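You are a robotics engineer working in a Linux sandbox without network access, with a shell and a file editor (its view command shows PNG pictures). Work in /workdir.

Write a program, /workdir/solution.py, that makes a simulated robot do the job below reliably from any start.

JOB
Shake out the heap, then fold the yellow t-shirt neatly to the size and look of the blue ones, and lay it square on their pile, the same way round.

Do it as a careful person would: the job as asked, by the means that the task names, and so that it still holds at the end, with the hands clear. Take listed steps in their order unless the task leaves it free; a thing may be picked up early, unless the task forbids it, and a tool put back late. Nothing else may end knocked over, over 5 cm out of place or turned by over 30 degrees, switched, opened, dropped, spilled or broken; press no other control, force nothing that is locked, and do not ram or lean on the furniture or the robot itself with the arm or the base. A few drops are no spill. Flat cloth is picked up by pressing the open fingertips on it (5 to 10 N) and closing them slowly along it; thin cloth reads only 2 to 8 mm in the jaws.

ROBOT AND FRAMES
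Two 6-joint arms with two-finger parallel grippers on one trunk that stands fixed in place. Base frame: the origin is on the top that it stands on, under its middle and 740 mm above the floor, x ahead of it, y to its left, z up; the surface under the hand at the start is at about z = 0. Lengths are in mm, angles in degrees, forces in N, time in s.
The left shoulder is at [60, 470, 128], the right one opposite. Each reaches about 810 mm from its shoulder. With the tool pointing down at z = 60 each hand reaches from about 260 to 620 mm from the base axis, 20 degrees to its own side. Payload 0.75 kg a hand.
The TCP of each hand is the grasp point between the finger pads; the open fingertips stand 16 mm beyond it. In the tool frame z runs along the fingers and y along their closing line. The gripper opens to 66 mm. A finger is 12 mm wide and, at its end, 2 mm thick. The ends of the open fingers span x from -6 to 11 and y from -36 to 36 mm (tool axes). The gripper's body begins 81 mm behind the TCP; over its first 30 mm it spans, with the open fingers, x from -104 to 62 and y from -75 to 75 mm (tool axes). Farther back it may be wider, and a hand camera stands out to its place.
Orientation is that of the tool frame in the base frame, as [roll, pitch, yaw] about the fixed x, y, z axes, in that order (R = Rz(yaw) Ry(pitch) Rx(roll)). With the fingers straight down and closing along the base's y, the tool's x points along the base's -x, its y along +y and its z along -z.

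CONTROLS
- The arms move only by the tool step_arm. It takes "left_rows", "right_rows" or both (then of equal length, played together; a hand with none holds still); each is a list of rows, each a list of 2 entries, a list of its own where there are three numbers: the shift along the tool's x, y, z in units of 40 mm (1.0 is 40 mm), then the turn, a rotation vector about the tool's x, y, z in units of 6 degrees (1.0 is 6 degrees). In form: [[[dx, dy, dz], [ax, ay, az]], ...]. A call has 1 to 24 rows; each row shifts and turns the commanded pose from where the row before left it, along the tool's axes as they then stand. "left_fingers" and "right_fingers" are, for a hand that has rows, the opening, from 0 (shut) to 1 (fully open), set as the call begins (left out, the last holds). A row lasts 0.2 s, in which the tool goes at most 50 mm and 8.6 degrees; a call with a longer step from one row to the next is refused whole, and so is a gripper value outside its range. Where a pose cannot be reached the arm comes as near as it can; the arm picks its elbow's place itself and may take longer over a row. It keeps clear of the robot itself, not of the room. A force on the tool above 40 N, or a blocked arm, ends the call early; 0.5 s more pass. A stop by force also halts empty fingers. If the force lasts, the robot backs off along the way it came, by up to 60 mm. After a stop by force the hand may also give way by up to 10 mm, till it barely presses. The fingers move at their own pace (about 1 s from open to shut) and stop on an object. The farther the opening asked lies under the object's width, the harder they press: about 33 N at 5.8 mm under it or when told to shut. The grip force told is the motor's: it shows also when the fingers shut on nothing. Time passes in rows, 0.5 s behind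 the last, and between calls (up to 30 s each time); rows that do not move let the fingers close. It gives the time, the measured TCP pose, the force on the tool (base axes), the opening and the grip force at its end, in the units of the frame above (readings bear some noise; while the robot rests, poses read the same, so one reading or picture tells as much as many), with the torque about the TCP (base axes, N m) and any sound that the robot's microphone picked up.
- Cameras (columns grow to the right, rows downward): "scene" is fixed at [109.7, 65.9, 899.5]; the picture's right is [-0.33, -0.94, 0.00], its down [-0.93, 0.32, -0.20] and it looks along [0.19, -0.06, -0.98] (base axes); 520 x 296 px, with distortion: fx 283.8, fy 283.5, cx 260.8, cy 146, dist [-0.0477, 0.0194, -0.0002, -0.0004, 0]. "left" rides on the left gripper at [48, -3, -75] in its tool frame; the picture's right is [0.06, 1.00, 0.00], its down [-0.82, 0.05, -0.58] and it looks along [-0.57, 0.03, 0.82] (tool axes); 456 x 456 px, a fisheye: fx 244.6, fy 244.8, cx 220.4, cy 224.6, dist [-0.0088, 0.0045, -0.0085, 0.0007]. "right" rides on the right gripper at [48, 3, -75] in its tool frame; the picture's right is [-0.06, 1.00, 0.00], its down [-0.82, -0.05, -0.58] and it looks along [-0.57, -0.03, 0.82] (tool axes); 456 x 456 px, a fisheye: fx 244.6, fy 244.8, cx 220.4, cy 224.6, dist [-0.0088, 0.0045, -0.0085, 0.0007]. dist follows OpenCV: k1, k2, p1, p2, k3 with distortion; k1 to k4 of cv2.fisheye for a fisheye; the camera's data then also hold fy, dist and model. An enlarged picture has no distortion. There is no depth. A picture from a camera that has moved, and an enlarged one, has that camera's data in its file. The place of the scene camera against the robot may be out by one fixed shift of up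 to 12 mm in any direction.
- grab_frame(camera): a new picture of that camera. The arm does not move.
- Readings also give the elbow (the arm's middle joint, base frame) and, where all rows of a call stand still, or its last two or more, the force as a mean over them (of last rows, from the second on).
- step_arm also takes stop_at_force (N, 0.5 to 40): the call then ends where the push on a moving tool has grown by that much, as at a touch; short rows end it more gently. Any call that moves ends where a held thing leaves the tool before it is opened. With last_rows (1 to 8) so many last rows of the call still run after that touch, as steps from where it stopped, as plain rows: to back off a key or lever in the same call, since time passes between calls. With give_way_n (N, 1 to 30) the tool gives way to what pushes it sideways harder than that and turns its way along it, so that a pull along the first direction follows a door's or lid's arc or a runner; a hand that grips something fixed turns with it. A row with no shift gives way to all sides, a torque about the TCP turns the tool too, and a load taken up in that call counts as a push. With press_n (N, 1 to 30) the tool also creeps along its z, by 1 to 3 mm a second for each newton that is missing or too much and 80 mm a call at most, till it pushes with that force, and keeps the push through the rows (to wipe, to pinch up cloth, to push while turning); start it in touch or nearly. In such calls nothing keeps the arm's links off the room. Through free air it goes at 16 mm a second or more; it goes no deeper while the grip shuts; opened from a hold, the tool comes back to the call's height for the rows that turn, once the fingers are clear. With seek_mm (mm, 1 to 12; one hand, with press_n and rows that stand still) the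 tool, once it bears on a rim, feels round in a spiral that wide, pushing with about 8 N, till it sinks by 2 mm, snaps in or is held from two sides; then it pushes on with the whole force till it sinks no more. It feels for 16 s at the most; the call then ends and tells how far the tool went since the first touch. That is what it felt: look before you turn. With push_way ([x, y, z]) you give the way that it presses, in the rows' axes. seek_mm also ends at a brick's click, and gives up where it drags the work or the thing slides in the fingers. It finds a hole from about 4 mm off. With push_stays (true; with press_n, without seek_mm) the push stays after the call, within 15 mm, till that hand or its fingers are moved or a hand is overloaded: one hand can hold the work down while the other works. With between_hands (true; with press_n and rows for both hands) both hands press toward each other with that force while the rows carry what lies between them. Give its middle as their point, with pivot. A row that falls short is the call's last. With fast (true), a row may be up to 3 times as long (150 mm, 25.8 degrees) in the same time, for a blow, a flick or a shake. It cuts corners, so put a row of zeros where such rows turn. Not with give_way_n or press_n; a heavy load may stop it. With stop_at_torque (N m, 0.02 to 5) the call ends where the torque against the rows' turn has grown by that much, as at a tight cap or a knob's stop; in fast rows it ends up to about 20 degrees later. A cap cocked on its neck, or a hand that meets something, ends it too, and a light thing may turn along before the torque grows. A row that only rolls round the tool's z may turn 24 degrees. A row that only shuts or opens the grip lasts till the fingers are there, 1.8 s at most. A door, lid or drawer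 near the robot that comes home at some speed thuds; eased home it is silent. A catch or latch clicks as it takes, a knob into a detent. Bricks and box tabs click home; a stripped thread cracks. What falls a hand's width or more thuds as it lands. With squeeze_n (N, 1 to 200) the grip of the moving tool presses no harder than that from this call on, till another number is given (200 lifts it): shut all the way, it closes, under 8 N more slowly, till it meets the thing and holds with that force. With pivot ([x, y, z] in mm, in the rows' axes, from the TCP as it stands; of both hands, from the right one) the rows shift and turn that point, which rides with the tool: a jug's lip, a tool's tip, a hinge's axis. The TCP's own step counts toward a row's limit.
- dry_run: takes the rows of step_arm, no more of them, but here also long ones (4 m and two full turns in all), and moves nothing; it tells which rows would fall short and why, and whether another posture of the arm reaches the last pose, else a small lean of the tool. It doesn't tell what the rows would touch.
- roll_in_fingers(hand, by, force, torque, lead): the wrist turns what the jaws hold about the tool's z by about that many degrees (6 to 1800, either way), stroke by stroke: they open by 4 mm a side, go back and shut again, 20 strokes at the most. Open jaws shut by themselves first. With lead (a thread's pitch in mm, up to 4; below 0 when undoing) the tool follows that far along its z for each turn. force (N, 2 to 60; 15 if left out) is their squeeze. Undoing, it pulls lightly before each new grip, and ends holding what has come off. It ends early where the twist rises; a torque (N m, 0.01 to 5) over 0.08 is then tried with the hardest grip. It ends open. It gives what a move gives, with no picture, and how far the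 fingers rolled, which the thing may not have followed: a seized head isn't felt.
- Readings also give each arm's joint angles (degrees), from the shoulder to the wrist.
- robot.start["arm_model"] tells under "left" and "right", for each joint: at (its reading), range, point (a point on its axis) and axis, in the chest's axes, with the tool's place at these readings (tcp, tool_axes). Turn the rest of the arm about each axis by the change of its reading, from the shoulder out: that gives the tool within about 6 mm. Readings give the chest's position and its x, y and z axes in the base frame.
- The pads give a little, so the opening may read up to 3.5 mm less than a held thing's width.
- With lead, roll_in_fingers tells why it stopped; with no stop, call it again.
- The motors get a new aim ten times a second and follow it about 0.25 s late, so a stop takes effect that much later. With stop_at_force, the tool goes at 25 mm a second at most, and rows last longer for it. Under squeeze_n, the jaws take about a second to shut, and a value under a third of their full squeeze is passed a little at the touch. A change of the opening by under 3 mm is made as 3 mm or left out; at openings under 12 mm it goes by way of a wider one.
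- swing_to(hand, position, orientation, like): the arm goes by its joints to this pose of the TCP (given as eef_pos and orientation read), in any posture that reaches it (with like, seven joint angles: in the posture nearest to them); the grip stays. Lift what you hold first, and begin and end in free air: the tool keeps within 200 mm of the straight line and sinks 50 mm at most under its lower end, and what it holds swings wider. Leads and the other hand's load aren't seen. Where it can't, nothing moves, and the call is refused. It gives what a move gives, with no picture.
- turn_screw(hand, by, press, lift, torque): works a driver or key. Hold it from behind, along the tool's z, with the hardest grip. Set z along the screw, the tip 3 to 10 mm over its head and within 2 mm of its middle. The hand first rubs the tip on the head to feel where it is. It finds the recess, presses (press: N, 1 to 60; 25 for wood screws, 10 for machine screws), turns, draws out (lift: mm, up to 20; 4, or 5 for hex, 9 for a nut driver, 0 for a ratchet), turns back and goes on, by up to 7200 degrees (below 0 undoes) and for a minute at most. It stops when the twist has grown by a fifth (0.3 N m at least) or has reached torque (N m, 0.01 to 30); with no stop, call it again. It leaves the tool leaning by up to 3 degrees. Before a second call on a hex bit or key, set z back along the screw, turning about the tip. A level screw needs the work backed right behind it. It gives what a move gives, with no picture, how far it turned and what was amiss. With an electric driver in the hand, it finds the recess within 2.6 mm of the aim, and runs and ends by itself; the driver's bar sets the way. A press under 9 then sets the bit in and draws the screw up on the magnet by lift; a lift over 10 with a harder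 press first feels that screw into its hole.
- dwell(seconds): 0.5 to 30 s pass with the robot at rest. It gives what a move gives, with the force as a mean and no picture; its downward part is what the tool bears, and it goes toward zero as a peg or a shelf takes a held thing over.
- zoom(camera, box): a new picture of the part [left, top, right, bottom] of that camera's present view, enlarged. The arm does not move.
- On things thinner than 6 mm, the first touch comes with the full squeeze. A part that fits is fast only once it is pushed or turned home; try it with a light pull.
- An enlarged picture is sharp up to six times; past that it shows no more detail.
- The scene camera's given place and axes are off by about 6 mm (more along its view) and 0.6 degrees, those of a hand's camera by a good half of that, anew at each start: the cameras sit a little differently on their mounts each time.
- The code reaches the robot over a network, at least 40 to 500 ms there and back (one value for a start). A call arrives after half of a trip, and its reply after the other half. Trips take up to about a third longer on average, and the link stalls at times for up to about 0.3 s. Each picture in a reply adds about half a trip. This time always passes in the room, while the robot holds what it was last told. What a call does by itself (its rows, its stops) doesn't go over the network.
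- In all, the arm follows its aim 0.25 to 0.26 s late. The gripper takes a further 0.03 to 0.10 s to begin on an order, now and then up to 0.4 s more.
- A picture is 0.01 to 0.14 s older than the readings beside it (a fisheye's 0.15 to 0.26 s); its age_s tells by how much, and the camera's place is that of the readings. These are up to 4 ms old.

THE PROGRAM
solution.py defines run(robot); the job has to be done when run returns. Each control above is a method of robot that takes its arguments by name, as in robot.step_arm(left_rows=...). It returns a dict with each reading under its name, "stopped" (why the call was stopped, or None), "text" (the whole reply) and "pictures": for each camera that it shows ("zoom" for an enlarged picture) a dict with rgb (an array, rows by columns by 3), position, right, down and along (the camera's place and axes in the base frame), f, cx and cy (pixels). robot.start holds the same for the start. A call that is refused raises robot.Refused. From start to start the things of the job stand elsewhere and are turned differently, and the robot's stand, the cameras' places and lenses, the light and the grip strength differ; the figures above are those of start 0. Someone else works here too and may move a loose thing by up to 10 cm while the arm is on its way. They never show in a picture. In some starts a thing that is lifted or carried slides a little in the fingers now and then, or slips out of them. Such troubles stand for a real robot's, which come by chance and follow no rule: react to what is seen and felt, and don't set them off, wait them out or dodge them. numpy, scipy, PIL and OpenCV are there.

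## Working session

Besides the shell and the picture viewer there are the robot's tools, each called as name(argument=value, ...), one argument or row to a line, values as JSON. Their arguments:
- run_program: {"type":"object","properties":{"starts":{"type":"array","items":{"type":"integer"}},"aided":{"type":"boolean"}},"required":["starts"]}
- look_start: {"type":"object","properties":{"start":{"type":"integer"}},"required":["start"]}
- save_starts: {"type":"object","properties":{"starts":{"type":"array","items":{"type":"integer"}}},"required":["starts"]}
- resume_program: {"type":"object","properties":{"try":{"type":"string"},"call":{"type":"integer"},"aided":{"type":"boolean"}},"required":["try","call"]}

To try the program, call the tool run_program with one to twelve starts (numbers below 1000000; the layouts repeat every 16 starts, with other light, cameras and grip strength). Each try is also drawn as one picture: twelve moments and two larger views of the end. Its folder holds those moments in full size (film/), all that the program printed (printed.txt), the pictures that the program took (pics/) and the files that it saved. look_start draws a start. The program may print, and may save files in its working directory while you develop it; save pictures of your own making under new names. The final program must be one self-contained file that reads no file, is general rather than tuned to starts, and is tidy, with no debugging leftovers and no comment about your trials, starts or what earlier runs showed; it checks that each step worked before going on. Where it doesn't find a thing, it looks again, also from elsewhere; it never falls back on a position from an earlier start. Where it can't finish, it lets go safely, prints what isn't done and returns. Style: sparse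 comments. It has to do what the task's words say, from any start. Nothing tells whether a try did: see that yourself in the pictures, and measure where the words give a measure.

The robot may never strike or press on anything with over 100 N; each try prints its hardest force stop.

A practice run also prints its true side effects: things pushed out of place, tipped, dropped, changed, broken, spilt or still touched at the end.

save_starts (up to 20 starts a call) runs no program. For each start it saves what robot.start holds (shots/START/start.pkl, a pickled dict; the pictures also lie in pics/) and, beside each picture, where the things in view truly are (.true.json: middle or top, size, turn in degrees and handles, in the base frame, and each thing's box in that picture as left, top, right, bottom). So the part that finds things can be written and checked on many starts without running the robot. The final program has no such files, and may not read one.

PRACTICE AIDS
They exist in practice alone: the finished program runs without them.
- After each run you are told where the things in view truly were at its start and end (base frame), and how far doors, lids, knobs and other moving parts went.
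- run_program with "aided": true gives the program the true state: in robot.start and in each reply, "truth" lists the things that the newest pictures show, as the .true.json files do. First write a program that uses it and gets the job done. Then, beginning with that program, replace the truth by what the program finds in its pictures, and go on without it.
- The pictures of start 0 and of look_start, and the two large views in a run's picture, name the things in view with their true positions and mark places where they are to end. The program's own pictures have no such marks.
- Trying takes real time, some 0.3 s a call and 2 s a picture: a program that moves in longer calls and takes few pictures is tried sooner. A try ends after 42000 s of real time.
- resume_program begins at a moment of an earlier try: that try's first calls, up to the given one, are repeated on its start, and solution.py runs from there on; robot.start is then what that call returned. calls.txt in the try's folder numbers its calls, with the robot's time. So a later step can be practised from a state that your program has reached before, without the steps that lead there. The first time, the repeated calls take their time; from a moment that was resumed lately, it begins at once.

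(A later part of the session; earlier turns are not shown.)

View /workdir/tmp/m.png

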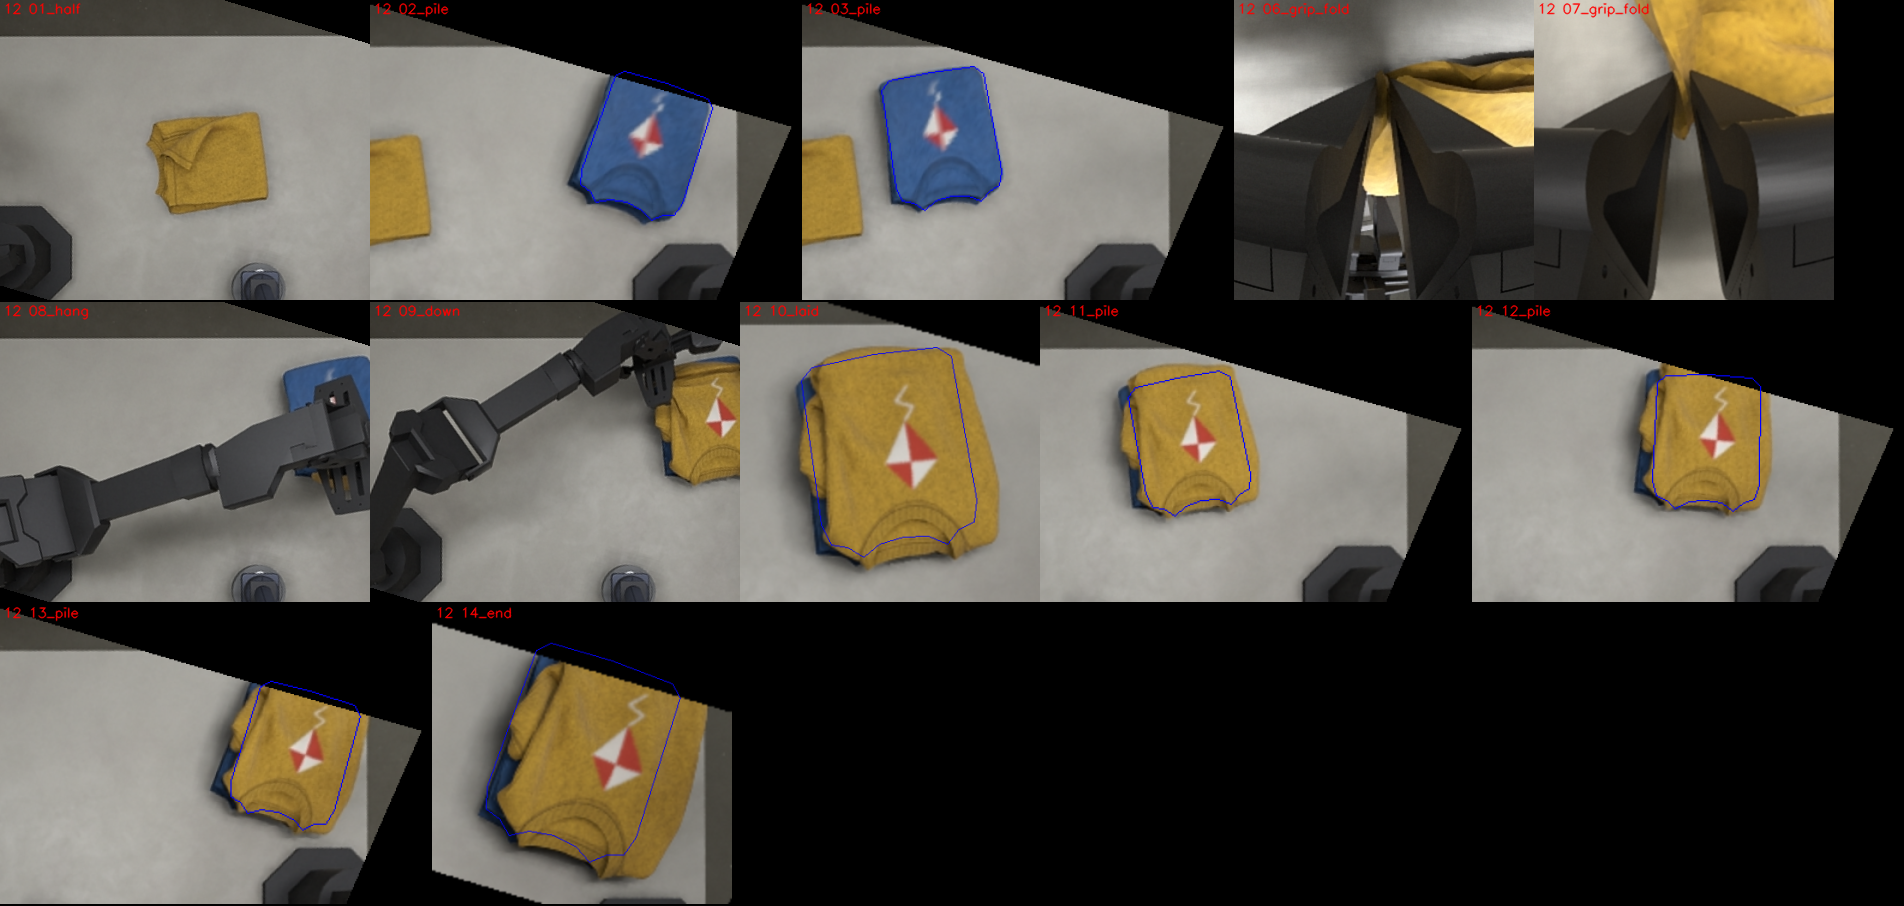

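View /workdir/runs/029_start12/film.png

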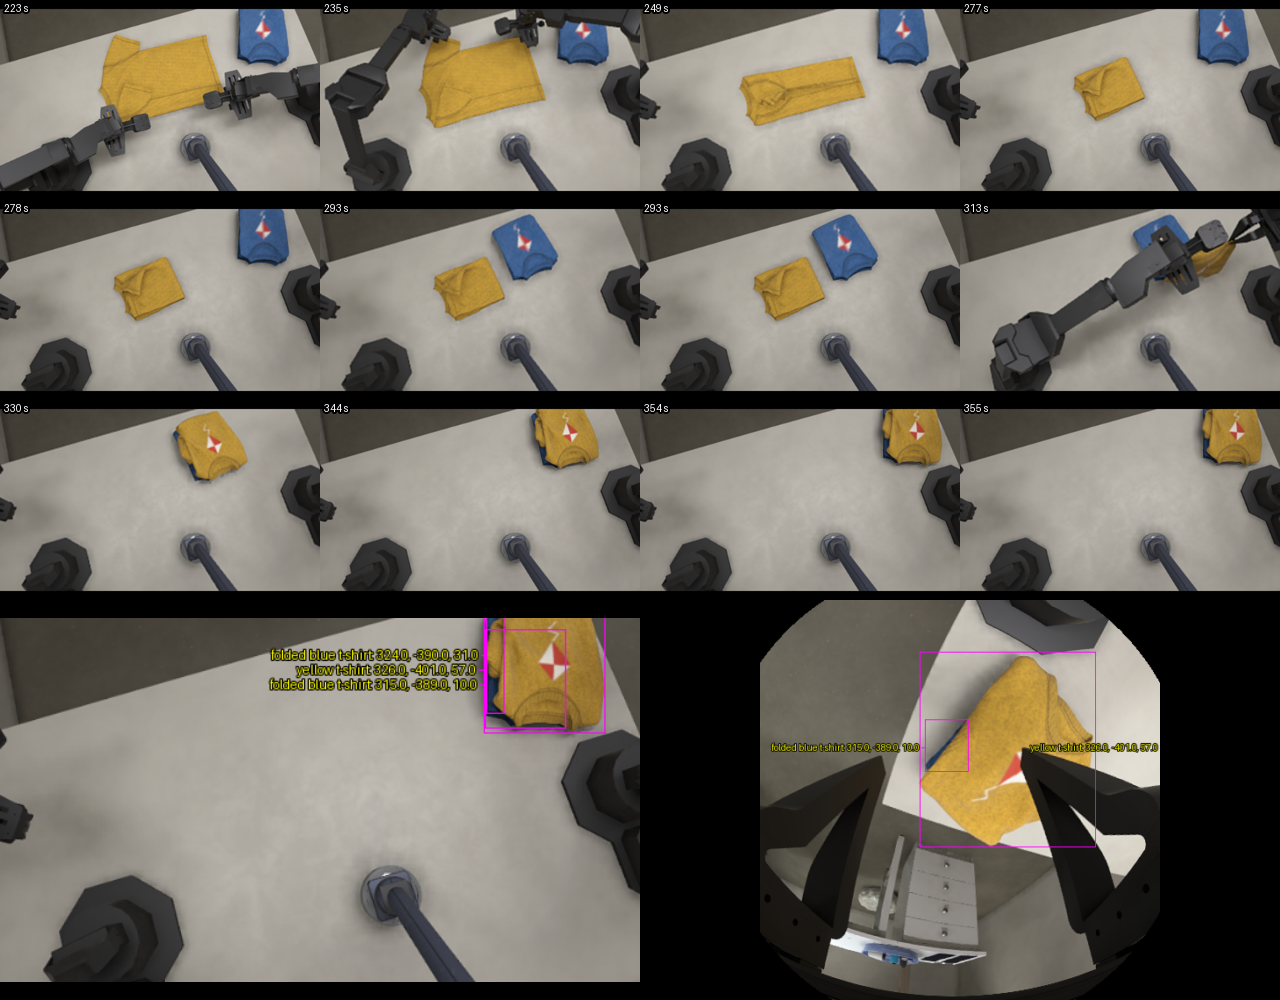

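```bash
cd /workdir; for i in 6 7 8 9 10 11; do echo "=== x$i"; cat dev/x$i.py | cut -c1-260; done
```

```text
=== x6
def side_fold(H,L,E=92):
    A=H.arms; sg=far_of(L); u=L.across*sg; v=L.down; a=heading(u); m=-.61*u+.79*v
    t=H.inside(L.place(SLEEVE_TIP*(sg,1)),0); S=edge_along(H,t-24*(.79*u+.61*v)+m*20,-m)+m*2; K=edge_along(H,L.place([sg*100,420]),u)-u*2
    sh={'left':m*14,'right':-u*14}
    H.pinch({'left':(S,heading(m)+90),'right':(K,a+90)},opening=.45,shifts=sh); snap(H,HANDS,'side')
    def to(p):
        d=sg*L.locate(p)[0]; return p-u*(d-(2*E-d+4))
    H.turn_over({'left':to(S+sh['left']),'right':to(K+sh['right'])}); H.release(sweep=-u*25,opening=.35); A.park(); see(H,'side')
def hem_fold(H,L,F=224):
    A=H.arms; v=L.down; sg=far_of(L); u=L.across*sg; q=L.locate(H.scene.places[H.cloth]); top=q[:,1].min()
    lo,hi=np.percentile(sg*q[q[:,1]>370,0],[1,99]); log('strip',np.percentile(q[:,0],[1,99]),top,q[:,1].max(),lo,hi)
    mid=np.median(sg*q[q[:,1]<200,0]); G={}; sh={}
    for h,w,k in (('left',hi,1),('right',lo,-1)):
        p=edge_along(H,L.place([sg*(w-k*25),350]),v)-v*20; G[h]=edge_along(H,p,u*k)-u*k*10; sh[h]=-u*k*18
    a=heading(v); H.pinch({'left':(G['left'],a+8),'right':(G['right'],a+180-4)},opening=.58,leans={'left':v*24-u*8,'right':-v*20+u*8},shifts=sh,height=3); snap(H,HANDS,'hem')
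    half=distance(G['left'],G['right'])/2-18
    H.turn_over({h:L.place([sg*(mid+k*half),2*(top+F)-L.locate(G[h])[1]+14]) for h,k in zip(HANDS,(1,-1))},arch=.8)
    H.release(opening=.4,sweep=-v*20); A.move({h:[A.tip(h)+(0,0,40)] for h in HANDS}); A.move({'left':[(330,380,150)],'right':[(190,20,150)]}); A.park(); see(H,'half')
def carry(H,L,pc,n):
    A=H.arms; v=L.down; q=L.locate(H.scene.places[H.cloth]); log('pack',np.percentile(q[:,0],[1,99]),q[:,1].min(),q[:,1].max())
    G=edge_along(H,L.place([np.median(q[:,0]),150]),v)-v*18
    H.pinch({'right':(G,heading(v)+90)},opening=.85,height=6,leans={'right':-v*8},shifts={'right':-v*28}); snap(H,['right'],'fold')
    turn=wrap(heading(n)-heading(-v)); y=A.yaw['right']+turn
    A.move({'right':[(*(G-v*50),100),(*(G-v*90),190),(*(G-v*110),260)]},leans=UPRIGHT)
    A.move({'right':[(*(pc-n*125),275)]},{'right':y}); H.robot.grab_frame(camera='scene'); snap(H,['right'],'hang')
    A.move({'right':[(*(pc-n*110),232),(*(pc-n*50),205),(*(pc+n*10),150),(*(pc+n*50),95),(*(pc+n*74),58)]},pace=36); H.release(['right'],sweep=n*25,opening=.45)
    pile_view(H,pc,n)
def run(robot):
    H=begin(robot,[(0,3,3.9),(9,-5,2.6)]); A=H.arms
    P=see(H,'one'); L=Lie(np.percentile(P[:,0],2)+91,P[:,1].max()-220,-90)
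    side_fold(H,L); hem_fold(H,L); carry(H,L,PC,PN)
=== x7
def flap_lie(H,tag):
    H.look(); L=fit_lie(H.scene,H.cloth,True); log(tag,L.values.round(1),round(L.fit,3),view=H.scene,marks=L.parts()); H.robot.tell(); return L
def side_fold(H,L,W=186):
    A=H.arms; sg=far_of(L); u=L.across*sg; v=L.down; a=heading(u); m=-.61*u+.79*v
    near=[-sg*L.locate(edge_along(H,L.place([0,t]),-u))[0] for t in (70,400)]; E=np.clip(W-np.array(near),80,106); log('near',near,E)
    p0,p1=(L.middle+u*e+v*(t-220) for e,t in zip(E,(70,400))); nn=along(heading(p1-p0)+90); nn=nn*np.sign(nn@u)
    t=H.inside(L.place(SLEEVE_TIP*(sg,1)),0); S=edge_along(H,t-24*(.79*u+.61*v)+m*20,-m)+m*2; K=edge_along(H,L.place([sg*100,420]),u)-u*2
    sh={'left':m*14,'right':-u*14}
    H.pinch({'left':(S,heading(m)+90),'right':(K,a+90)},opening=.45,shifts=sh)
    to=lambda p:p-nn*(2*((p-p0)@nn)-6)
    H.turn_over({'left':to(S+sh['left']),'right':to(K+sh['right'])},arch=.85); H.release(sweep=-u*25,opening=.35); A.park(); see(H,'side')
def hem_fold(H,L,T=128):
    A=H.arms; v=L.down; sg=far_of(L); u=L.across*sg; q=L.locate(H.scene.places[H.cloth]); top=q[:,1].min()
    lo,hi=np.percentile(sg*q[q[:,1]>370,0],[1,99]); log('strip',[np.percentile(q[abs(q[:,1]-t)<20,0],[1,99]).round() for t in (60,220,400)],top,q[:,1].max())
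    mid=np.median(sg*q[q[:,1]<200,0]); G={}; sh={}
    for h,w,k in (('left',hi,1),('right',lo,-1)):
        p=edge_along(H,L.place([sg*(w-k*25),350]),v)-v*20; G[h]=edge_along(H,p,u*k)-u*k*10; sh[h]=-u*k*18
    a=heading(v); H.pinch({'left':(G['left'],a+8),'right':(G['right'],a+180-4)},opening=.58,leans={'left':v*24-u*8,'right':-v*20+u*8},shifts=sh,height=3)
    half=distance(G['left'],G['right'])/2-18
    H.turn_over({h:L.place([sg*(mid+k*half),top+T]) for h,k in zip(HANDS,(1,-1))},arch=1.05); H.look(); log('held',view=H.scene)
    H.release(opening=.4,sweep=-v*20); A.move({h:[A.tip(h)+(0,0,40)] for h in HANDS}); A.move({'left':[(330,380,150)],'right':[(190,20,150)]}); A.park(); see(H,'half')
def carry(H,L,pc,n,g=80):
    A=H.arms; v=L.down; u=L.across*far_of(L); q=L.locate(H.scene.places[H.cloth]); log('pack',np.percentile(q[:,0],[1,99]),q[:,1].min(),q[:,1].max())
    end=q[:,1].max(); side=np.percentile(far_of(L)*q[abs(q[:,1]-end+35)<15,0],[1,99]); w=(side[1]-side[0])/2-20
    G={h:edge_along(H,L.place([far_of(L)*(side.mean()+k*w),end-60]),v)-v*12 for h,k in zip(HANDS,(-1,1))}
    a=heading(u); H.pinch({h:(G[h],a) for h in HANDS},opening=.8,height=10,leans={'left':u*26-v*4,'right':-u*8-v*12},shifts={h:-v*26 for h in HANDS}); snap(H,HANDS,'fold')
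    c=(G['left']+G['right'])/2-v*26; w-=3
    def both(stations): return {h:[(*(p+along(t+90)*k*w),z) for p,t,z in stations] for h,k in zip(HANDS,(1,-1))}
    def leans(t): return {'left':along(t-90)*30,'right':along(t+90)*6}
    t0,t1=heading(-v),heading(n); t1=t0+wrap(t1-t0); final=pc+n*g; d1=along(t1-42)
    s1=next(s for s in range(0,300,5) if distance(final-d1*s+along(t1+90)*w+A.offset['left'][:2],SHOULDER['left'])<775); E2=final-d1*s1; d0=along(t1-22); S=E2-d0*250
    log('plan',s1,E2,S)
    A.move(both([(c-v*25,t0,80),(c-v*70,t0,170),(c-v*90,t0,245)]),leans=leans(t0),pace=40); H.robot.grab_frame(camera='scene')
    c=c-v*90; A.move(both([(c+(S-c)*k+(70*np.sin(np.pi*k),0),t0+(t1-t0)*k,250) for k in np.linspace(0,1,8)[1:]]),{h:t1-90 for h in HANDS},leans=leans(t1),pace=36,rest=2)
    H.look(); log('hang',view=H.scene); snap(H,HANDS,'hang')
    A.move(both([(E2-d0*s,t1,z) for s,z in ((215,205),(150,150),(70,98),(0,66))]),pace=30)
    if s1:
        H.release(['left'],opening=.45); A.move({'left':[A.tip('left',True)+(-10,45,35),(300,50,200)]},leans=UPRIGHT); H.look(); log('handover',view=H.scene)
        A.move({'right':[(*(final-along(t1+90)*w),62)]},pace=24); H.release(['right'],sweep=n*25,opening=.45)
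    else:
        H.release(sweep=n*25,opening=.45); A.move({'left':[A.tip('left',True)+(-10,45,35),(300,50,200)]},leans=UPRIGHT)
    A.lean['right']=np.zeros(2); pile_view(H,pc,n); A.park(); H.robot.grab_frame(camera='scene')
def run(robot):
    H=begin(robot,[(0,3,3.9),(9,-5,2.6)]); A=H.arms
    L=flap_lie(H,'one'); side_fold(H,L); L=Lie(*L.values[:3]); hem_fold(H,L); carry(H,L,PC,PN)
=== x8
def flap_lie(H,tag):
    H.look(); L=fit_lie(H.scene,H.cloth,True); log(tag,L.values.round(1),round(L.fit,3),view=H.scene,marks=L.parts()); H.robot.tell(); return L
def side_fold(H,L,W=186):
    A=H.arms; sg=far_of(L); u=L.across*sg; v=L.down; a=heading(u); m=-.61*u+.79*v
    near=[-sg*L.locate(edge_along(H,L.place([0,t]),-u))[0] for t in (70,400)]; E=np.clip(W-np.array(near),80,106); log('near',near,E)
    p0,p1=(L.middle+u*e+v*(t-220) for e,t in zip(E,(70,400))); nn=along(heading(p1-p0)+90); nn=nn*np.sign(nn@u)
    t=H.inside(L.place(SLEEVE_TIP*(sg,1)),0); S=edge_along(H,t-24*(.79*u+.61*v)+m*20,-m)+m*2; K=edge_along(H,L.place([sg*100,420]),u)-u*2
    sh={'left':m*14,'right':-u*14}
    H.pinch({'left':(S,heading(m)+90),'right':(K,a+90)},opening=.45,shifts=sh)
    to=lambda p:p-nn*(2*((p-p0)@nn)-12)
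    H.turn_over({'left':to(S+sh['left'])+nn*8,'right':to(K+sh['right'])},{'left':-104,'right':0},arch=.85)
    H.arms.stay(HANDS,2,.35); sw={'left':-.61*u-.79*v,'right':-u}
    A.move({h:[A.tip(h,True)+(*sw[h]*25,0),A.tip(h,True)+(*sw[h]*35,40)] for h in HANDS},pace=30); A.park(); see(H,'side')
def hem_fold(H,L,F=228):
    A=H.arms; v=L.down; sg=far_of(L); u=L.across*sg; q=L.locate(H.scene.places[H.cloth]); top=q[:,1].min()
    lo,hi=np.percentile(sg*q[q[:,1]>370,0],[1,99]); log('strip',[np.percentile(q[abs(q[:,1]-t)<20,0],[1,99]).round() for t in (60,220,400)],top,q[:,1].max())
    mid=np.mean(np.percentile(sg*q[abs(q[:,1]-80)<30,0],[1,99])); G={}; sh={}
    for h,w,k in (('left',hi,1),('right',lo,-1)):
        p=edge_along(H,L.place([sg*(w-k*25),350]),v)-v*18; G[h]=edge_along(H,p,u*k)-u*k*7; sh[h]=-u*k*16
    a=heading(-v); H.pinch({h:(G[h],a) for h in HANDS},opening=.52,leans={'left':v*24-u*8,'right':-v*20+u*8},shifts=sh,height=3)
    half=distance(G['left'],G['right'])/2-16
    H.turn_over({h:L.place([sg*(mid+k*half),2*(top+F)-L.locate(G[h])[1]+28]) for h,k in zip(HANDS,(1,-1))},{'left':-165,'right':160},arch=.9); H.look(); log('held',view=H.scene)
    A.stay(HANDS,2,.4); A.move({h:[A.tip(h,True)+(*u*k*20,2),A.tip(h,True)+(*u*k*28,50)] for h,k in zip(HANDS,(1,-1))},pace=30)
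    A.move({'left':[(330,380,150)],'right':[(190,20,150)]}); A.park(); see(H,'half')
def find_pile(H):
    V=TopView(H.robot.grab_frame(camera='scene')['pictures']['scene'],PILE_AREA,34.); P=fit_pile(V)
    log('pile',P.middle.round(),round(P.angle),round(P.fit,3),round(P.share_seen,2),[(np.round(t['centre']),t['yaw']-90) for t in H.robot.truth if 'blue' in t['name']],view=V,marks=[P.place(PILE_OUTLINE)]); return P
def slide_pile(H,P,shift):
    A=H.arms; way=unit(shift); inward=P.side*np.sign(way@P.side); face=P.middle-way*90/(way@inward); start=face-way*34; end=face+shift; x,y,z=A.tip('right')
    A.move({'right':[(x,y,max(z,130)),(*start,130),(*start,95)]},{'right':free_yaw('right',(start+end)/2,heading(-inward))},1.,leans={'right':inward*28})
    A.move({'right':[(*start,15),(*end,15),(*end-way*25,15),(*end-way*45,120)]},pace=24)
def carry(H,L,P):
    A=H.arms; v=L.down; u=L.across*far_of(L); H.look(); q=L.locate(H.scene.places[H.cloth]); log('pack',np.percentile(q[:,0],[1,99]),q[:,1].min(),q[:,1].max())
    end=q[:,1].max(); Lp=end-q[:,1].min(); side=np.percentile(far_of(L)*q[abs(q[:,1]-end+35)<15,0],[1,99]); w=(side[1]-side[0])/2-20
    G={h:edge_along(H,L.place([far_of(L)*(side.mean()+k*w),end-60]),v)-v*12 for h,k in zip(HANDS,(-1,1))}
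    a=heading(u); H.pinch({h:(G[h],a) for h in HANDS},opening=.8,height=10,leans={'left':u*26-v*4,'right':-u*8-v*12},shifts={h:-v*26 for h in HANDS}); snap(H,HANDS,'fold')
    c=(G['left']+G['right'])/2-v*26; w-=3
    def both(stations): return {h:[(*(p+along(t+90)*k*w),z) for p,t,z in stations] for h,k in zip(HANDS,(1,-1))}
    def leans(t): return {'left':along(t-90)*30,'right':along(t+90)*6}
    t0=heading(-v); t1=t0+wrap(P.angle-t0); top=PILE_HEIGHT+Lp; S=P.place((-Lp/2-50,0))
    A.move(both([(c-v*25,t0,80),(c-v*70,t0,170),(c-v*90,t0,top+10)]),leans=leans(t0),pace=40)
    c=c-v*90; A.move(both([(c+(S-c)*k+(70*np.sin(np.pi*k),0),t0+(t1-t0)*k,top+15) for k in np.linspace(0,1,8)[1:]]),{h:t1-90 for h in HANDS},leans=leans(t1),pace=36,rest=2)
    snap(H,HANDS,'hang')
    A.move(both([(P.place((s,0)),t1,z) for s,z in ((-Lp/2-5,top-8),(-58,top-52),(5,160),(60,106),(Lp/2-20,68))]),pace=26); H.robot.grab_frame(camera='scene'); H.robot.tell()
    H.release(sweep=P.ahead*25,opening=.45); A.move({'left':[A.tip('left',True)+(-10,45,35),(300,150,200)],'right':[A.tip('right',True)+(0,-20,60),(330,-420,200)]},leans=UPRIGHT); A.park()
def judge(H,P,tag):
    u,v,_=project(H.whole,[(*P.place((i*170,j*150)),40) for i in (-1,1) for j in (-1,1)]); r,c=H.whole['rgb'].shape[:2]
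    V=TopView(H.robot.zoom(camera='scene',box=np.clip([u.min(),v.min(),u.max(),v.max()],0,[c,r]*2).astype(int).tolist())['pictures']['zoom'],(P.middle[0]-170,P.middle[0]+170,P.middle[1]-170,P.middle[1]+170),50.)
    q=P.locate(V.places[V.yellow()]); log(tag,q.min(0).round(),q.max(0).round(),[(np.round(t['centre']),t['yaw']-90) for t in H.robot.truth if 'blue' in t['name']],view=V,marks=[P.place(PILE_OUTLINE)]); H.robot.tell()
def run(robot):
    H=begin(robot,[(0,3,3.9),(9,-5,2.6)]); A=H.arms
    L=flap_lie(H,'one'); side_fold(H,L); L=Lie(*L.values[:3]); hem_fold(H,L); P=find_pile(H)
    way=along(P.angle+90+np.clip(wrap(108-P.angle-90),-20,20)); s=next(s for s in range(0,300,5) if max(distance(P.place((a,70))+way*s,SHOULDER['left']) for a in (-160,100))<745); log('shift',s)
    slide_pile(H,P,s*way); A.park(); Q=find_pile(H) if 'mock' not in os.getcwd() else Pile(*P.middle+s*way,P.angle); carry(H,L,Q); judge(H,Q,'laid')
    slide_pile(H,Q,P.middle-Q.middle); A.park(); judge(H,P,'end'); pile_view(H,P.middle+P.ahead*40,P.ahead); A.park()
=== x9
def flap_lie(H,tag):
    H.look(); L=fit_lie(H.scene,H.cloth,True); log(tag,L.values.round(1),round(L.fit,3),view=H.scene,marks=L.parts()); H.robot.tell(); return L
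def side_fold(H,L,W=186):
    A=H.arms; sg=far_of(L); u=L.across*sg; v=L.down; a=heading(u); m=-.61*u+.79*v
    near=[-sg*L.locate(edge_along(H,L.place([0,t]),-u))[0] for t in (70,400)]; E=np.clip(W-np.array(near),80,106); log('near',near,E)
    p0,p1=(L.middle+u*e+v*(t-220) for e,t in zip(E,(70,400))); nn=along(heading(p1-p0)+90); nn=nn*np.sign(nn@u)
    t=H.inside(L.place(SLEEVE_TIP*(sg,1)),0); S=edge_along(H,t-24*(.79*u+.61*v)+m*20,-m)+m*2; K=edge_along(H,L.place([sg*100,420]),u)-u*2
    sh={'left':m*14,'right':-u*14}
    H.pinch({'left':(S,heading(m)+90),'right':(K,a+90)},opening=.45,shifts=sh)
    to=lambda p:p-nn*(2*((p-p0)@nn)-12)
    H.turn_over({'left':to(S+sh['left'])+nn*8,'right':to(K+sh['right'])},{'left':-104,'right':0},arch=.85)
    H.arms.stay(HANDS,2,.35); sw={'left':-.61*u-.79*v,'right':-u}
    A.move({h:[A.tip(h,True)+(*sw[h]*25,0),A.tip(h,True)+(*sw[h]*35,40)] for h in HANDS},pace=30); A.park(); see(H,'side')
def hem_fold(H,L,F=234):
    A=H.arms; v=L.down; sg=far_of(L); u=L.across*sg; q=L.locate(H.scene.places[H.cloth]); top=q[:,1].min()
    lo,hi=np.percentile(sg*q[q[:,1]>370,0],[1,99]); log('strip',[np.percentile(q[abs(q[:,1]-t)<20,0],[1,99]).round() for t in (60,220,400)],top,q[:,1].max())
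    mid=np.mean(np.percentile(sg*q[abs(q[:,1]-80)<30,0],[1,99])); K=dict(zip(HANDS,(-1,1)))
    G={h:edge_along(H,edge_along(H,L.place([sg*(w-K[h]*25),350]),v)-v*20,u*K[h]) for h,w in zip(HANDS,(lo,hi))}
    H.clamp({h:(G[h],-u*K[h]) for h in HANDS},{'left':heading(v),'right':heading(-v)},34,10,3); snap(H,HANDS,'hem')
    half=distance(G['left'],G['right'])/2-30; D=L.place([0,top])[1]-155-20
    A.move({h:[(*A.tip(h)[:2]+v*D*.35,55),(*A.tip(h)[:2]+v*D,78)] for h in HANDS},pace=36)
    H.turn_over({h:L.place([sg*(mid+K[h]*half),2*(top+F)-L.locate(G[h])[1]+D+20]) for h in HANDS},{'left':165,'right':-150},arch=.92)
    A.stay(HANDS,2,.5); A.move({h:[A.tip(h,True)+(*u*K[h]*24,2),A.tip(h,True)+(*u*K[h]*32,60)] for h in HANDS},pace=30)
    A.move({'left':[(230,300,150)],'right':[(350,-100,150)]}); A.park(); see(H,'half')
def find_pile(H):
    V=TopView(H.robot.grab_frame(camera='scene')['pictures']['scene'],PILE_AREA,34.); P=fit_pile(V)
    log('pile',P.middle.round(),round(P.angle),round(P.fit,3),round(P.share_seen,2),[(np.round(t['centre']),t['yaw']-90) for t in H.robot.truth if 'blue' in t['name']],view=V,marks=[P.place(PILE_OUTLINE)]); return P
def slide_pile(H,P,goal,angle):
    A=H.arms; chord=goal-P.middle; sg=np.sign(chord@P.side); turn=wrap(angle-P.angle)
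    skew=np.clip(wrap(heading(chord)-P.angle-turn/2-90*sg),-14,14); length=chord@along(P.angle+turn/2+90*sg+skew)
    touch=np.array([sg*(np.radians(turn)/length*80**2+90*np.tan(np.radians(skew))),-sg*74])
    piles=[P]
    for k in range(6): Q=piles[-1]; piles.append(Pile(*Q.middle+length/6*along(Q.angle+turn/12+90*sg+skew),Q.angle+turn/6))
    start=P.place(touch)-sg*P.side*48; end=Q=piles[-1]; end=Q.place(touch); x,y,z=A.tip('right'); yaw=free_yaw('right',(start+end)/2,P.angle+turn/2-90*sg)-turn/2
    log('slide',round(skew),round(length),touch.round(),Q.middle.round())
    A.move({'right':[(x,y,max(z,130)),(*start,130),(*start,95)]},{'right':yaw},1.,leans={'right':sg*P.side*28})
    A.move({'right':[(*start,15),(*P.place(touch)-sg*P.side*18,15)]},pace=30)
    A.move({'right':[(*q.place(touch),15) for q in piles[1:]]},{'right':yaw+turn},leans={'right':sg*Q.side*28},pace=24)
    A.move({'right':[(*end-sg*Q.side*30,15),(*end-sg*Q.side*50,130)]}); return Q
def carry(H,L,P):
    A=H.arms; v=L.down; sg=far_of(L); u=L.across*sg; H.look(); q=L.locate(H.scene.places[H.cloth]); top,end=q[:,1].min(),q[:,1].max(); Lp=end-top; log('pack',np.percentile(q[:,0],[1,99]),top,end)
    T=np.clip(2*Lp-437+24,46,75); K=dict(zip(HANDS,(-1,1)))
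    G={h:edge_along(H,L.place([0,top+T]),u*k) for h,k in K.items()}
    a=heading(-v); H.clamp({h:(G[h],-u*K[h]) for h in HANDS},dict.fromkeys(HANDS,a),42,14,10); snap(H,HANDS,'open')
    c=(G['left']+G['right'])/2; w=distance(G['left'],G['right'])/2-36; hang=Lp-T
    def both(stations): return {h:[(*(p+along(t+90)*k*w),z) for p,t,z in stations] for h,k in zip(HANDS,(1,-1))}
    def leans(t,inward,ahead=0): return {h:along(t-90*k)*inward+along(t)*ahead for h,k in zip(HANDS,(1,-1))}
    t0=a; t1=t0+wrap(P.angle-t0); high=PILE_HEIGHT+hang; S=P.place((Lp/2+22,0)); y0=dict(A.yaw)
    def yaws(t,tw): return {h:y0[h]+t-t0+K[h]*tw for h in HANDS}
    A.move(both([(c+v*hang*k,t0,z) for k,z in ((.1,70),(.4,hang*.8),(.75,hang*1.05),(1,high+22))]),yaws(t0,90),leans=leans(t0,34),pace=36); snap(H,HANDS,'up')
    c=c+v*hang; need=reaching_leans('left',np.r_[S+P.side*w,high+20]+A.offset['left'],leans(t1,34)['left'])[0]; log('need',need,need@-P.side,need@P.ahead)
    A.move(both([(c+(S-c)*k,t0+(t1-t0)*k,high+22) for k in np.linspace(0,1,6)[1:]]),yaws(t1,90),leans=leans(t1,need@-P.side,need@P.ahead),pace=36,rest=2)
    snap(H,HANDS,'hang'); H.robot.tell()
    last=-Lp/2+T
    A.move(both([(P.place((last+hang*k,0)),t1,z) for k,z in ((.96,high-8),(.63,high-45),(.32,132),(.1,92),(0,62))]),yaws(t1,175),leans=leans(t1,18),pace=26); H.robot.grab_frame(camera='scene'); H.robot.tell()
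    A.stay(HANDS,2,.5); A.move({h:[A.tip(h,True)+(*P.side*k*30,3),A.tip(h,True)+(*P.side*k*40,70)] for h,k in zip(HANDS,(1,-1))},pace=30)
    A.move({'left':[(300,200,190)],'right':[(330,-380,190)]},leans=UPRIGHT); A.park()
def judge(H,P,tag):
    u,v,_=project(H.whole,[(*P.place((i*170,j*150)),40) for i in (-1,1) for j in (-1,1)]); r,c=H.whole['rgb'].shape[:2]
    V=TopView(H.robot.zoom(camera='scene',box=np.clip([u.min(),v.min(),u.max(),v.max()],0,[c,r]*2).astype(int).tolist())['pictures']['zoom'],(P.middle[0]-170,P.middle[0]+170,P.middle[1]-170,P.middle[1]+170),50.)
    q=P.locate(V.places[V.yellow()]); log(tag,q.min(0).round(),q.max(0).round(),[(np.round(t['centre']),t['yaw']-90) for t in H.robot.truth if 'blue' in t['name']],view=V,marks=[P.place(PILE_OUTLINE)]); H.robot.tell()
def run(robot):
    H=begin(robot,[(0,3,3.9),(9,-5,2.6)]); A=H.arms
    L=flap_lie(H,'one'); side_fold(H,L); L=Lie(*L.values[:3]); hem_fold(H,L); P=find_pile(H)
    Q=slide_pile(H,P,np.array([275.,-228]),18.); A.park(); Q=find_pile(H) if 'mock' not in os.getcwd() else Q; carry(H,L,Q); judge(H,Q,'laid')
    pile_view(H,Q.middle+Q.ahead*60,Q.ahead); A.park()
=== x10
def flap_lie(H,tag):
    H.look(); L=fit_lie(H.scene,H.cloth,True); log(tag,L.values.round(1),round(L.fit,3),view=H.scene,marks=L.parts()); H.robot.tell(); return L
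def side_fold(H,L,W=np.array([190,152])):
    A=H.arms; sg=far_of(L); u=L.across*sg; v=L.down; a=heading(u); m=-.61*u+.79*v
    near=[-sg*L.locate(edge_along(H,L.place([0,t]),-u))[0] for t in (70,400)]; E=np.clip(W-np.array(near),45,106); log('near',near,E)
    p0,p1=(L.middle+u*e+v*(t-220) for e,t in zip(E,(70,400))); nn=along(heading(p1-p0)+90); nn=nn*np.sign(nn@u)
    t=H.inside(L.place(SLEEVE_TIP*(sg,1)),0); S=edge_along(H,t-24*(.79*u+.61*v)+m*20,-m)+m*2; K=edge_along(H,L.place([sg*100,420]),u)-u*2
    sh={'left':m*14,'right':-u*14}
    H.pinch({'left':(S,heading(m)+90),'right':(K,a+90)},opening=.45,shifts=sh)
    to=lambda p:p-nn*(2*((p-p0)@nn)-12)
    H.turn_over({'left':to(S+sh['left'])+nn*8,'right':to(K+sh['right'])},{'left':-104,'right':0},arch=.85)
    H.arms.stay(HANDS,2,.35); sw={'left':-.61*u-.79*v,'right':-u}
    A.move({h:[A.tip(h,True)+(*sw[h]*25,0),A.tip(h,True)+(*sw[h]*35,40)] for h in HANDS},pace=30); A.park(); see(H,'side')
def find_pile(H):
    V=TopView(H.robot.grab_frame(camera='scene')['pictures']['scene'],PILE_AREA,34.); P=fit_pile(V)
    log('pile',P.middle.round(),round(P.angle),round(P.fit,3),round(P.share_seen,2),[(np.round(t['centre']),t['yaw']-90) for t in H.robot.truth if 'blue' in t['name']],view=V,marks=[P.place(PILE_OUTLINE)]); return P
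def judge(H,P,tag):
    u,v,_=project(H.whole,[(*P.place((i*170,j*150)),40) for i in (-1,1) for j in (-1,1)]); r,c=H.whole['rgb'].shape[:2]
    V=TopView(H.robot.zoom(camera='scene',box=np.clip([u.min(),v.min(),u.max(),v.max()],0,[c,r]*2).astype(int).tolist())['pictures']['zoom'],(P.middle[0]-170,P.middle[0]+170,P.middle[1]-170,P.middle[1]+170),50.)
    q=P.locate(V.places[V.yellow()]); log(tag,q.min(0).round(),q.max(0).round(),[(np.round(t['centre']),t['yaw']-90) for t in H.robot.truth if 'blue' in t['name']],view=V,marks=[P.place(PILE_OUTLINE)]); H.robot.tell()

def hem_fold(H,L,b=30):
    A=H.arms; h='right'; v=L.down; q=L.locate(H.scene.places[H.cloth]); top,end=q[:,1].min(),q[:,1].max()
    mid=lambda t:L.place([np.mean(np.percentile(q[abs(q[:,1]-t)<20,0],[1,99])),t]); log('strip',[np.percentile(q[abs(q[:,1]-t)<20,0],[1,99]).round() for t in (60,220,400)],top,end)
    v=unit(mid(400)-mid(80)); G=edge_along(H,mid(400),v); N=edge_along(H,mid(80),-v); n=distance(G,N); log('length',n)
    H.clamp({h:(G,-v)},{h:heading(v)-90+360*(heading(v)<0)},b,12,3); snap(H,[h],'hem')
    D=N[1]-45; p=A.tip(h)[:2]; w=np.array([0,-1.]); a=.8*75; z=170; s=np.sqrt(z*z+2*a*z); back=s-a*np.arcsinh(s/a)
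    A.move({h:[(*(p+w*(D-back)*k),zz) for k,zz in ((.2,60),(.5,120),(1,z))]},pace=30); see(H,'dragged')
    P=H.scene.places[H.cloth]; P=P[abs(P[:,0]-p[0])<130]; y=P[:,1].max(); m=np.mean(np.percentile(P[abs(P[:,1]-y+70)<15,0],[1,99])); N=edge_along(H,np.array([m,y-70]),-w); log('neck',N)
    T=N+w*(b-4); c=A.tip(h)[:2]
    A.move({h:[(*(c+(T-c)*k),zz) for k,zz in ((.3,175),(.55,150),(.8,95),(.95,48),(1,22))]},leans=UPRIGHT,pace=30)
    H.release([h],sweep=-w*28,opening=.4); A.park(); see(H,'half'); return N,w
def carry(H,N,v,P,b=34):
    A=H.arms; h='right'; Y=H.scene.places[H.cloth]; u=along(heading(v)+90); q=np.c_[(Y-N)@u,(Y-N)@v]; Lp=np.ptp(q[:,1])
    m=np.mean(np.percentile(q[abs(q[:,1]-70)<30,0],[1,99])); G=edge_along(H,N+u*m+v*70,-v); hang=distance(G,edge_along(H,G+v*70,v))-b; log('pack',np.percentile(q[:,0],[1,99]),Lp,hang,G)
    H.clamp({h:(G,v)},{h:180.},b,14,8); snap(H,[h],'open')
    c=A.tip(h)[:2]; y=A.yaw[h]+wrap(P.angle-heading(-v)); high=PILE_HEIGHT+hang+28; last=-Lp/2+16+b-4
    A.move({h:[(*(c+v*hang*k),z) for k,z in ((.08,60),(.35,hang*.72),(.7,hang*1.03),(.95,high))]},leans=UPRIGHT,pace=36); snap(H,[h],'up'); H.look(); log('up',view=H.scene)
    A.move({h:[(*P.place((last+hang+6,0)),high)]},{h:y},pace=36,rest=3); snap(H,[h],'hang'); H.robot.grab_frame(camera='scene'); H.robot.tell()
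    A.move({h:[(*P.place((last+hang*k,0)),PILE_HEIGHT+14+hang*z) for k,z in ((1.02,.93),(.8,.8),(.5,.63),(.2,.36),(.04,.14),(0,.03))]},leans={h:P.ahead*10},pace=26); snap(H,[h],'down'); H.robot.grab_frame(camera='scene'); H.robot.tell()
    A.stay([h],2,.45); t=A.tip(h,True); A.move({h:[t+(*-P.ahead*32,4),t+(*-P.ahead*40,60),t+(0,0,150)]},pace=30,leans=UPRIGHT)
    A.move({h:[(300,-100,220)]})
def run(robot):
    H=begin(robot,[(0,3,3.9),(9,-5,2.6)]); A=H.arms
    L=flap_lie(H,'one'); side_fold(H,L); L=Lie(*L.values[:3]); N,v=hem_fold(H,L); P=find_pile(H); P=Pile(321,-370,P.angle)
    carry(H,N,v,P); judge(H,P,'laid'); pile_view(H,P.middle+P.ahead*10,P.ahead); A.park()
=== x11
def flap_lie(H,tag):
    H.look(); L=fit_lie(H.scene,H.cloth,True); log(tag,L.values.round(1),round(L.fit,3),view=H.scene,marks=L.parts()); H.robot.tell(); return L
def side_fold(H,L,W=np.array([198,156])):
    A=H.arms; sg=far_of(L); u=L.across*sg; v=L.down; a=heading(u); m=-.61*u+.79*v
    near=[-sg*L.locate(edge_along(H,L.place([0,t]),-u))[0] for t in (70,400)]; E=np.clip(W-np.array(near),45,108); log('near',near,E)
    p0,p1=(L.middle+u*e+v*(t-220) for e,t in zip(E,(70,400))); nn=along(heading(p1-p0)+90); nn=nn*np.sign(nn@u)
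    t=H.inside(L.place(SLEEVE_TIP*(sg,1)),0); S=edge_along(H,t-24*(.79*u+.61*v)+m*20,-m)+m*2; K=edge_along(H,L.place([sg*100,420]),u)-u*2
    sh={'left':m*14,'right':-u*14}
    H.pinch({'left':(S,heading(m)+90),'right':(K,a+90)},opening=.45,shifts=sh)
    to=lambda p:p-nn*(2*((p-p0)@nn)-12)
    H.turn_over({'left':to(S+sh['left'])+nn*8,'right':to(K+sh['right'])},{'left':-104,'right':0},arch=.85)
    H.arms.stay(HANDS,2,.35); sw={'left':-.61*u-.79*v,'right':-u}
    A.move({h:[A.tip(h,True)+(*sw[h]*25,0),A.tip(h,True)+(*sw[h]*35,40)] for h in HANDS},pace=30); A.park(); see(H,'side')
def find_pile(H):
    V=TopView(H.robot.grab_frame(camera='scene')['pictures']['scene'],PILE_AREA,34.); P=fit_pile(V)
    log('pile',P.middle.round(),round(P.angle),round(P.fit,3),round(P.share_seen,2),[(np.round(t['centre']),t['yaw']-90) for t in H.robot.truth if 'blue' in t['name']],view=V,marks=[P.place(PILE_OUTLINE)]); return P
def judge(H,P,tag):
    u,v,_=project(H.whole,[(*P.place((i*170,j*150)),40) for i in (-1,1) for j in (-1,1)]); r,c=H.whole['rgb'].shape[:2]
    V=TopView(H.robot.zoom(camera='scene',box=np.clip([u.min(),v.min(),u.max(),v.max()],0,[c,r]*2).astype(int).tolist())['pictures']['zoom'],(P.middle[0]-170,P.middle[0]+170,P.middle[1]-170,P.middle[1]+170),50.)
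    q=P.locate(V.places[V.yellow()]); log(tag,q.min(0).round(),q.max(0).round(),[(np.round(t['centre']),t['yaw']-90) for t in H.robot.truth if 'blue' in t['name']],view=V,marks=[P.place(PILE_OUTLINE)]); H.robot.tell()

def hem_fold(H,L,b=30):
    A=H.arms; h='right'; v=L.down; q=L.locate(H.scene.places[H.cloth]); top,end=q[:,1].min(),q[:,1].max()
    mid=lambda t:L.place([np.mean(np.percentile(q[abs(q[:,1]-t)<20,0],[1,99])),t]); log('strip',[np.percentile(q[abs(q[:,1]-t)<20,0],[1,99]).round() for t in (60,220,400)],top,end)
    v=unit(mid(400)-mid(80)); G=edge_along(H,mid(400),v); N=edge_along(H,mid(80),-v); n=distance(G,N); log('length',n)
    H.clamp({h:(G,-v)},{h:heading(v)-90+360*(heading(v)<0)},b,12,3); snap(H,[h],'hem')
    D=N[1]-75; p=A.tip(h)[:2]; w=np.array([0,-1.]); a=.8*75; z=185; s=np.sqrt(z*z+2*a*z); back=s-a*np.arcsinh(s/a)
    A.move({h:[(*(p+w*(D-back)*k),zz) for k,zz in ((.2,60),(.5,120),(1,z))]},pace=30); see(H,'dragged')
    P=H.scene.places[H.cloth]; P=P[abs(P[:,0]-p[0])<130]; y=P[:,1].max(); m=np.mean(np.percentile(P[abs(P[:,1]-y+70)<15,0],[1,99])); N=edge_along(H,np.array([m,y-70]),-w); log('neck',N)
    T=N+w*(b-4); c=A.tip(h)[:2]
    A.move({h:[(*(c+(T-c)*k),zz) for k,zz in ((.3,175),(.55,150),(.8,95),(.95,48),(1,22))]},leans=UPRIGHT,pace=30)
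    H.release([h],sweep=-w*28,opening=.4); A.park(); see(H,'half'); return N,w
def side_view(H,P,tag):
    A=H.arms; A.move({'right':[A.tip('right')+(0,0,30),(*P.place((10,0)),230)]},{'right':P.angle},fingers=1.,rest=1,leans=UPRIGHT)
    A.move({'right':[(*P.place((-105,0)),250)]},rest=1)
    log(tag,view=H.hand_look('right',(P.middle[0]-170,P.middle[0]+170,P.middle[1]-170,P.middle[1]+170),55),marks=[P.place(PILE_OUTLINE)]); H.robot.tell()
def lay(H,P,hang,first):
    A=H.arms; h='right'; path=((-20,1.05),(-14,.97),(39,.92),(86,.78),(140,.52),(186,.2),(203,0.03))
    A.move({h:[(*P.place((-114+s*hang/203,0)),PILE_HEIGHT+8+hang*z) for s,z in path[first:]]},leans={h:-P.ahead*15},pace=26); snap(H,[h],'down'); H.robot.grab_frame(camera='scene'); H.robot.tell()
    A.stay([h],2,.45); t=A.tip(h,True); A.move({h:[t+(*P.ahead*28,4),t+(*P.ahead*36,60),t+(0,0,150)]},pace=30,leans=UPRIGHT)
def carry(H,N,v,P,b=30):
    A=H.arms; h='right'; Y=H.scene.places[H.cloth]; u=along(heading(v)+90); q=np.c_[(Y-N)@u,(Y-N)@v]; Lp=np.ptp(q[:,1])
    mid=lambda t:N+u*np.mean(np.percentile(q[abs(q[:,1]-t)<20,0],[1,99]))+v*t
    v=unit(mid(180)-mid(50)); G=edge_along(H,mid(180),v); hang=Lp-b+4; log('pack',np.percentile(q[:,0],[1,99]),Lp,hang,G,v)
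    H.clamp({h:(G,-v)},{h:heading(v)+270},b,14,8); snap(H,[h],'fold')
    c=A.tip(h)[:2]; y=A.yaw[h]+wrap(P.angle+180-heading(v)); high=PILE_HEIGHT+hang+25
    A.move({h:[(*(c-v*hang*k),z) for k,z in ((.04,60),(.2,hang*.7),(.5,hang*.98),(.6,high))]},leans=UPRIGHT,pace=36); snap(H,[h],'up'); H.look(); log('up',view=H.scene)
    A.move({h:[(*P.place((-134,0)),high)]},{h:y},pace=36,rest=3); snap(H,[h],'hang'); H.robot.grab_frame(camera='scene'); H.robot.tell()
    lay(H,P,hang,0); side_view(H,P,'laid1'); A.move({h:[(200,-560,300)]}); judge(H,P,'laid')
def run(robot):
    H=begin(robot,[(0,3,3.9),(9,-5,2.6)]); A=H.arms
    L=flap_lie(H,'one'); side_fold(H,L); L=Lie(*L.values[:3]); N,v=hem_fold(H,L); P=find_pile(H); P=Pile(321,-370,P.angle)
    carry(H,N,v,P)
```

```bash
cd /workdir; for r in 020 021 022 023 024 025 026 027; do echo $r $(ls runs/${r}_start12/v*.png | xargs -n1 basename | grep -v sight | tr '\n' ' '); done; cat dev/vs.py; cat dev/zoomv.py
```

```text
020 v01_one.png v04_grip_side.png v05_grip_side.png v06_side.png v09_grip_hem.png v10_grip_hem.png v11_half.png v13_grip_fold.png v14_grip_hang.png v15_pile.png
021 v01_one.png v04_side.png v07_held.png v08_half.png v11_grip_fold.png v12_grip_fold.png v13_hang.png v14_grip_hang.png v15_grip_hang.png v16_handover.png v17_pile.png
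022 v01_one.png v04_side.png v07_held.png v08_half.png v09_pile.png v10_pile.png v13_grip_fold.png v14_grip_fold.png v15_grip_hang.png v16_grip_hang.png
023 v01_one.png v04_side.png v07_half.png v08_pile.png v09_pile.png v12_grip_open.png v13_grip_open.png v14_grip_up.png v15_grip_up.png v16_grip_hang.png v17_grip_hang.png v18_laid.png v19_end.png v20_pile.png
024 v01_one.png v04_side.png v07_grip_hem.png v08_grip_hem.png v09_half.png v10_pile.png v11_pile.png
025 v01_one.png v04_side.png
026 v01_one.png v04_side.png v06_grip_hem.png v07_dragged.png v08_half.png v09_pile.png v11_grip_open.png v12_grip_up.png v13_up.png v14_grip_hang.png v15_grip_down.png v16_laid.png v17_pile.png
027 v01_one.png v04_side.png v06_grip_hem.png v07_dragged.png v08_half.png v09_pile.png v11_grip_fold.png v12_grip_up.png v13_up.png v14_grip_hang.png v15_grip_down.png v16_laid1.png v17_laid.png
import sys,glob,cv2,numpy as np,os,re
# usage: vs.py run [starts|all] [regex] [height]
run=sys.argv[1]
if run=='last': run=sorted(glob.glob('/workdir/runs/*'))[-1].split('/')[-1][:3]
ds=sorted(glob.glob('/workdir/runs/%03d_*'%int(run)),key=lambda d:int(d.split('start')[-1]))
if len(sys.argv)>2 and sys.argv[2]!='all': ds=[d for d in ds if d.split('start')[-1] in sys.argv[2].split(',')]
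pat=sys.argv[3] if len(sys.argv)>3 else '.'; h=int(sys.argv[4]) if len(sys.argv)>4 else 260
sl=sys.argv[5] if len(sys.argv)>5 else ':'
W=1990; rows=[]; row=[]; w=0
for d in ds:
    fs=[f for f in sorted(glob.glob(d+'/v[0-9]*.png')) if re.search(pat,os.path.basename(f))]; fs=eval('fs[%s]'%sl)
    for f in fs:
        im=cv2.imread(f)
        if im.shape[:2]==(340,440): im=im[15:315,25:395]
        im=cv2.resize(im,(int(im.shape[1]*h/im.shape[0]),h),interpolation=cv2.INTER_AREA)
        cv2.putText(im,d.split('start')[-1]+' '+os.path.basename(f)[1:-4],(3,13),0,0.45,(0,0,255),1,cv2.LINE_AA)
        if w+im.shape[1]>W: rows.append(row); row=[]; w=0
        row.append(im); w+=im.shape[1]
    if len(sys.argv)>6 and row: rows.append(row); row=[]; w=0
if row: rows.append(row)
rows=[np.hstack(r) for r in rows]; W=max(r.shape[1] for r in rows)
im=np.vstack([np.pad(r,((0,2),(0,W-r.shape[1]),(0,0))) for r in rows]); cv2.imwrite('/workdir/tmp/m.png',im); print(im.shape)
import sys,pickle,glob,cv2,numpy as np
for f in ('a_head','c_view'): exec(open(f'/workdir/src/{f}.py').read())
CELL=0.6
# usage: zoomv.py run:start:v[:half] ...   enlarged top views around the yellow shirt
ims=[]
for a in sys.argv[1:]:
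    run,st,v,*r=a.split(':'); R=pickle.load(open('/workdir/runs/%03d_start%s/rec.pkl'%(int(run),st),'rb'))
    p=[x for x in R if x['v']==int(v)-1][-1]['pic']; V=TopView(p,(-50,600,-560,500),10.); c=V.places[V.yellow()]; c=(c.min(0)+c.max(0))/2; h=int(r[0]) if r else 140
    im=TopView(p,(c[0]-h,c[0]+h,c[1]-h,c[1]+h),10.).rgb[::-1,::-1,::-1]; im=cv2.resize(im,(480,480),interpolation=cv2.INTER_AREA); cv2.putText(im,a,(3,15),0,.55,(0,0,255),1,cv2.LINE_AA); ims.append(im)
n=min(4,len(ims))
while len(ims)%n: ims.append(np.zeros_like(ims[0]))
cv2.imwrite('/workdir/tmp/m.png',np.vstack([np.hstack(ims[i:i+n]) for i in range(0,len(ims),n)]))
```

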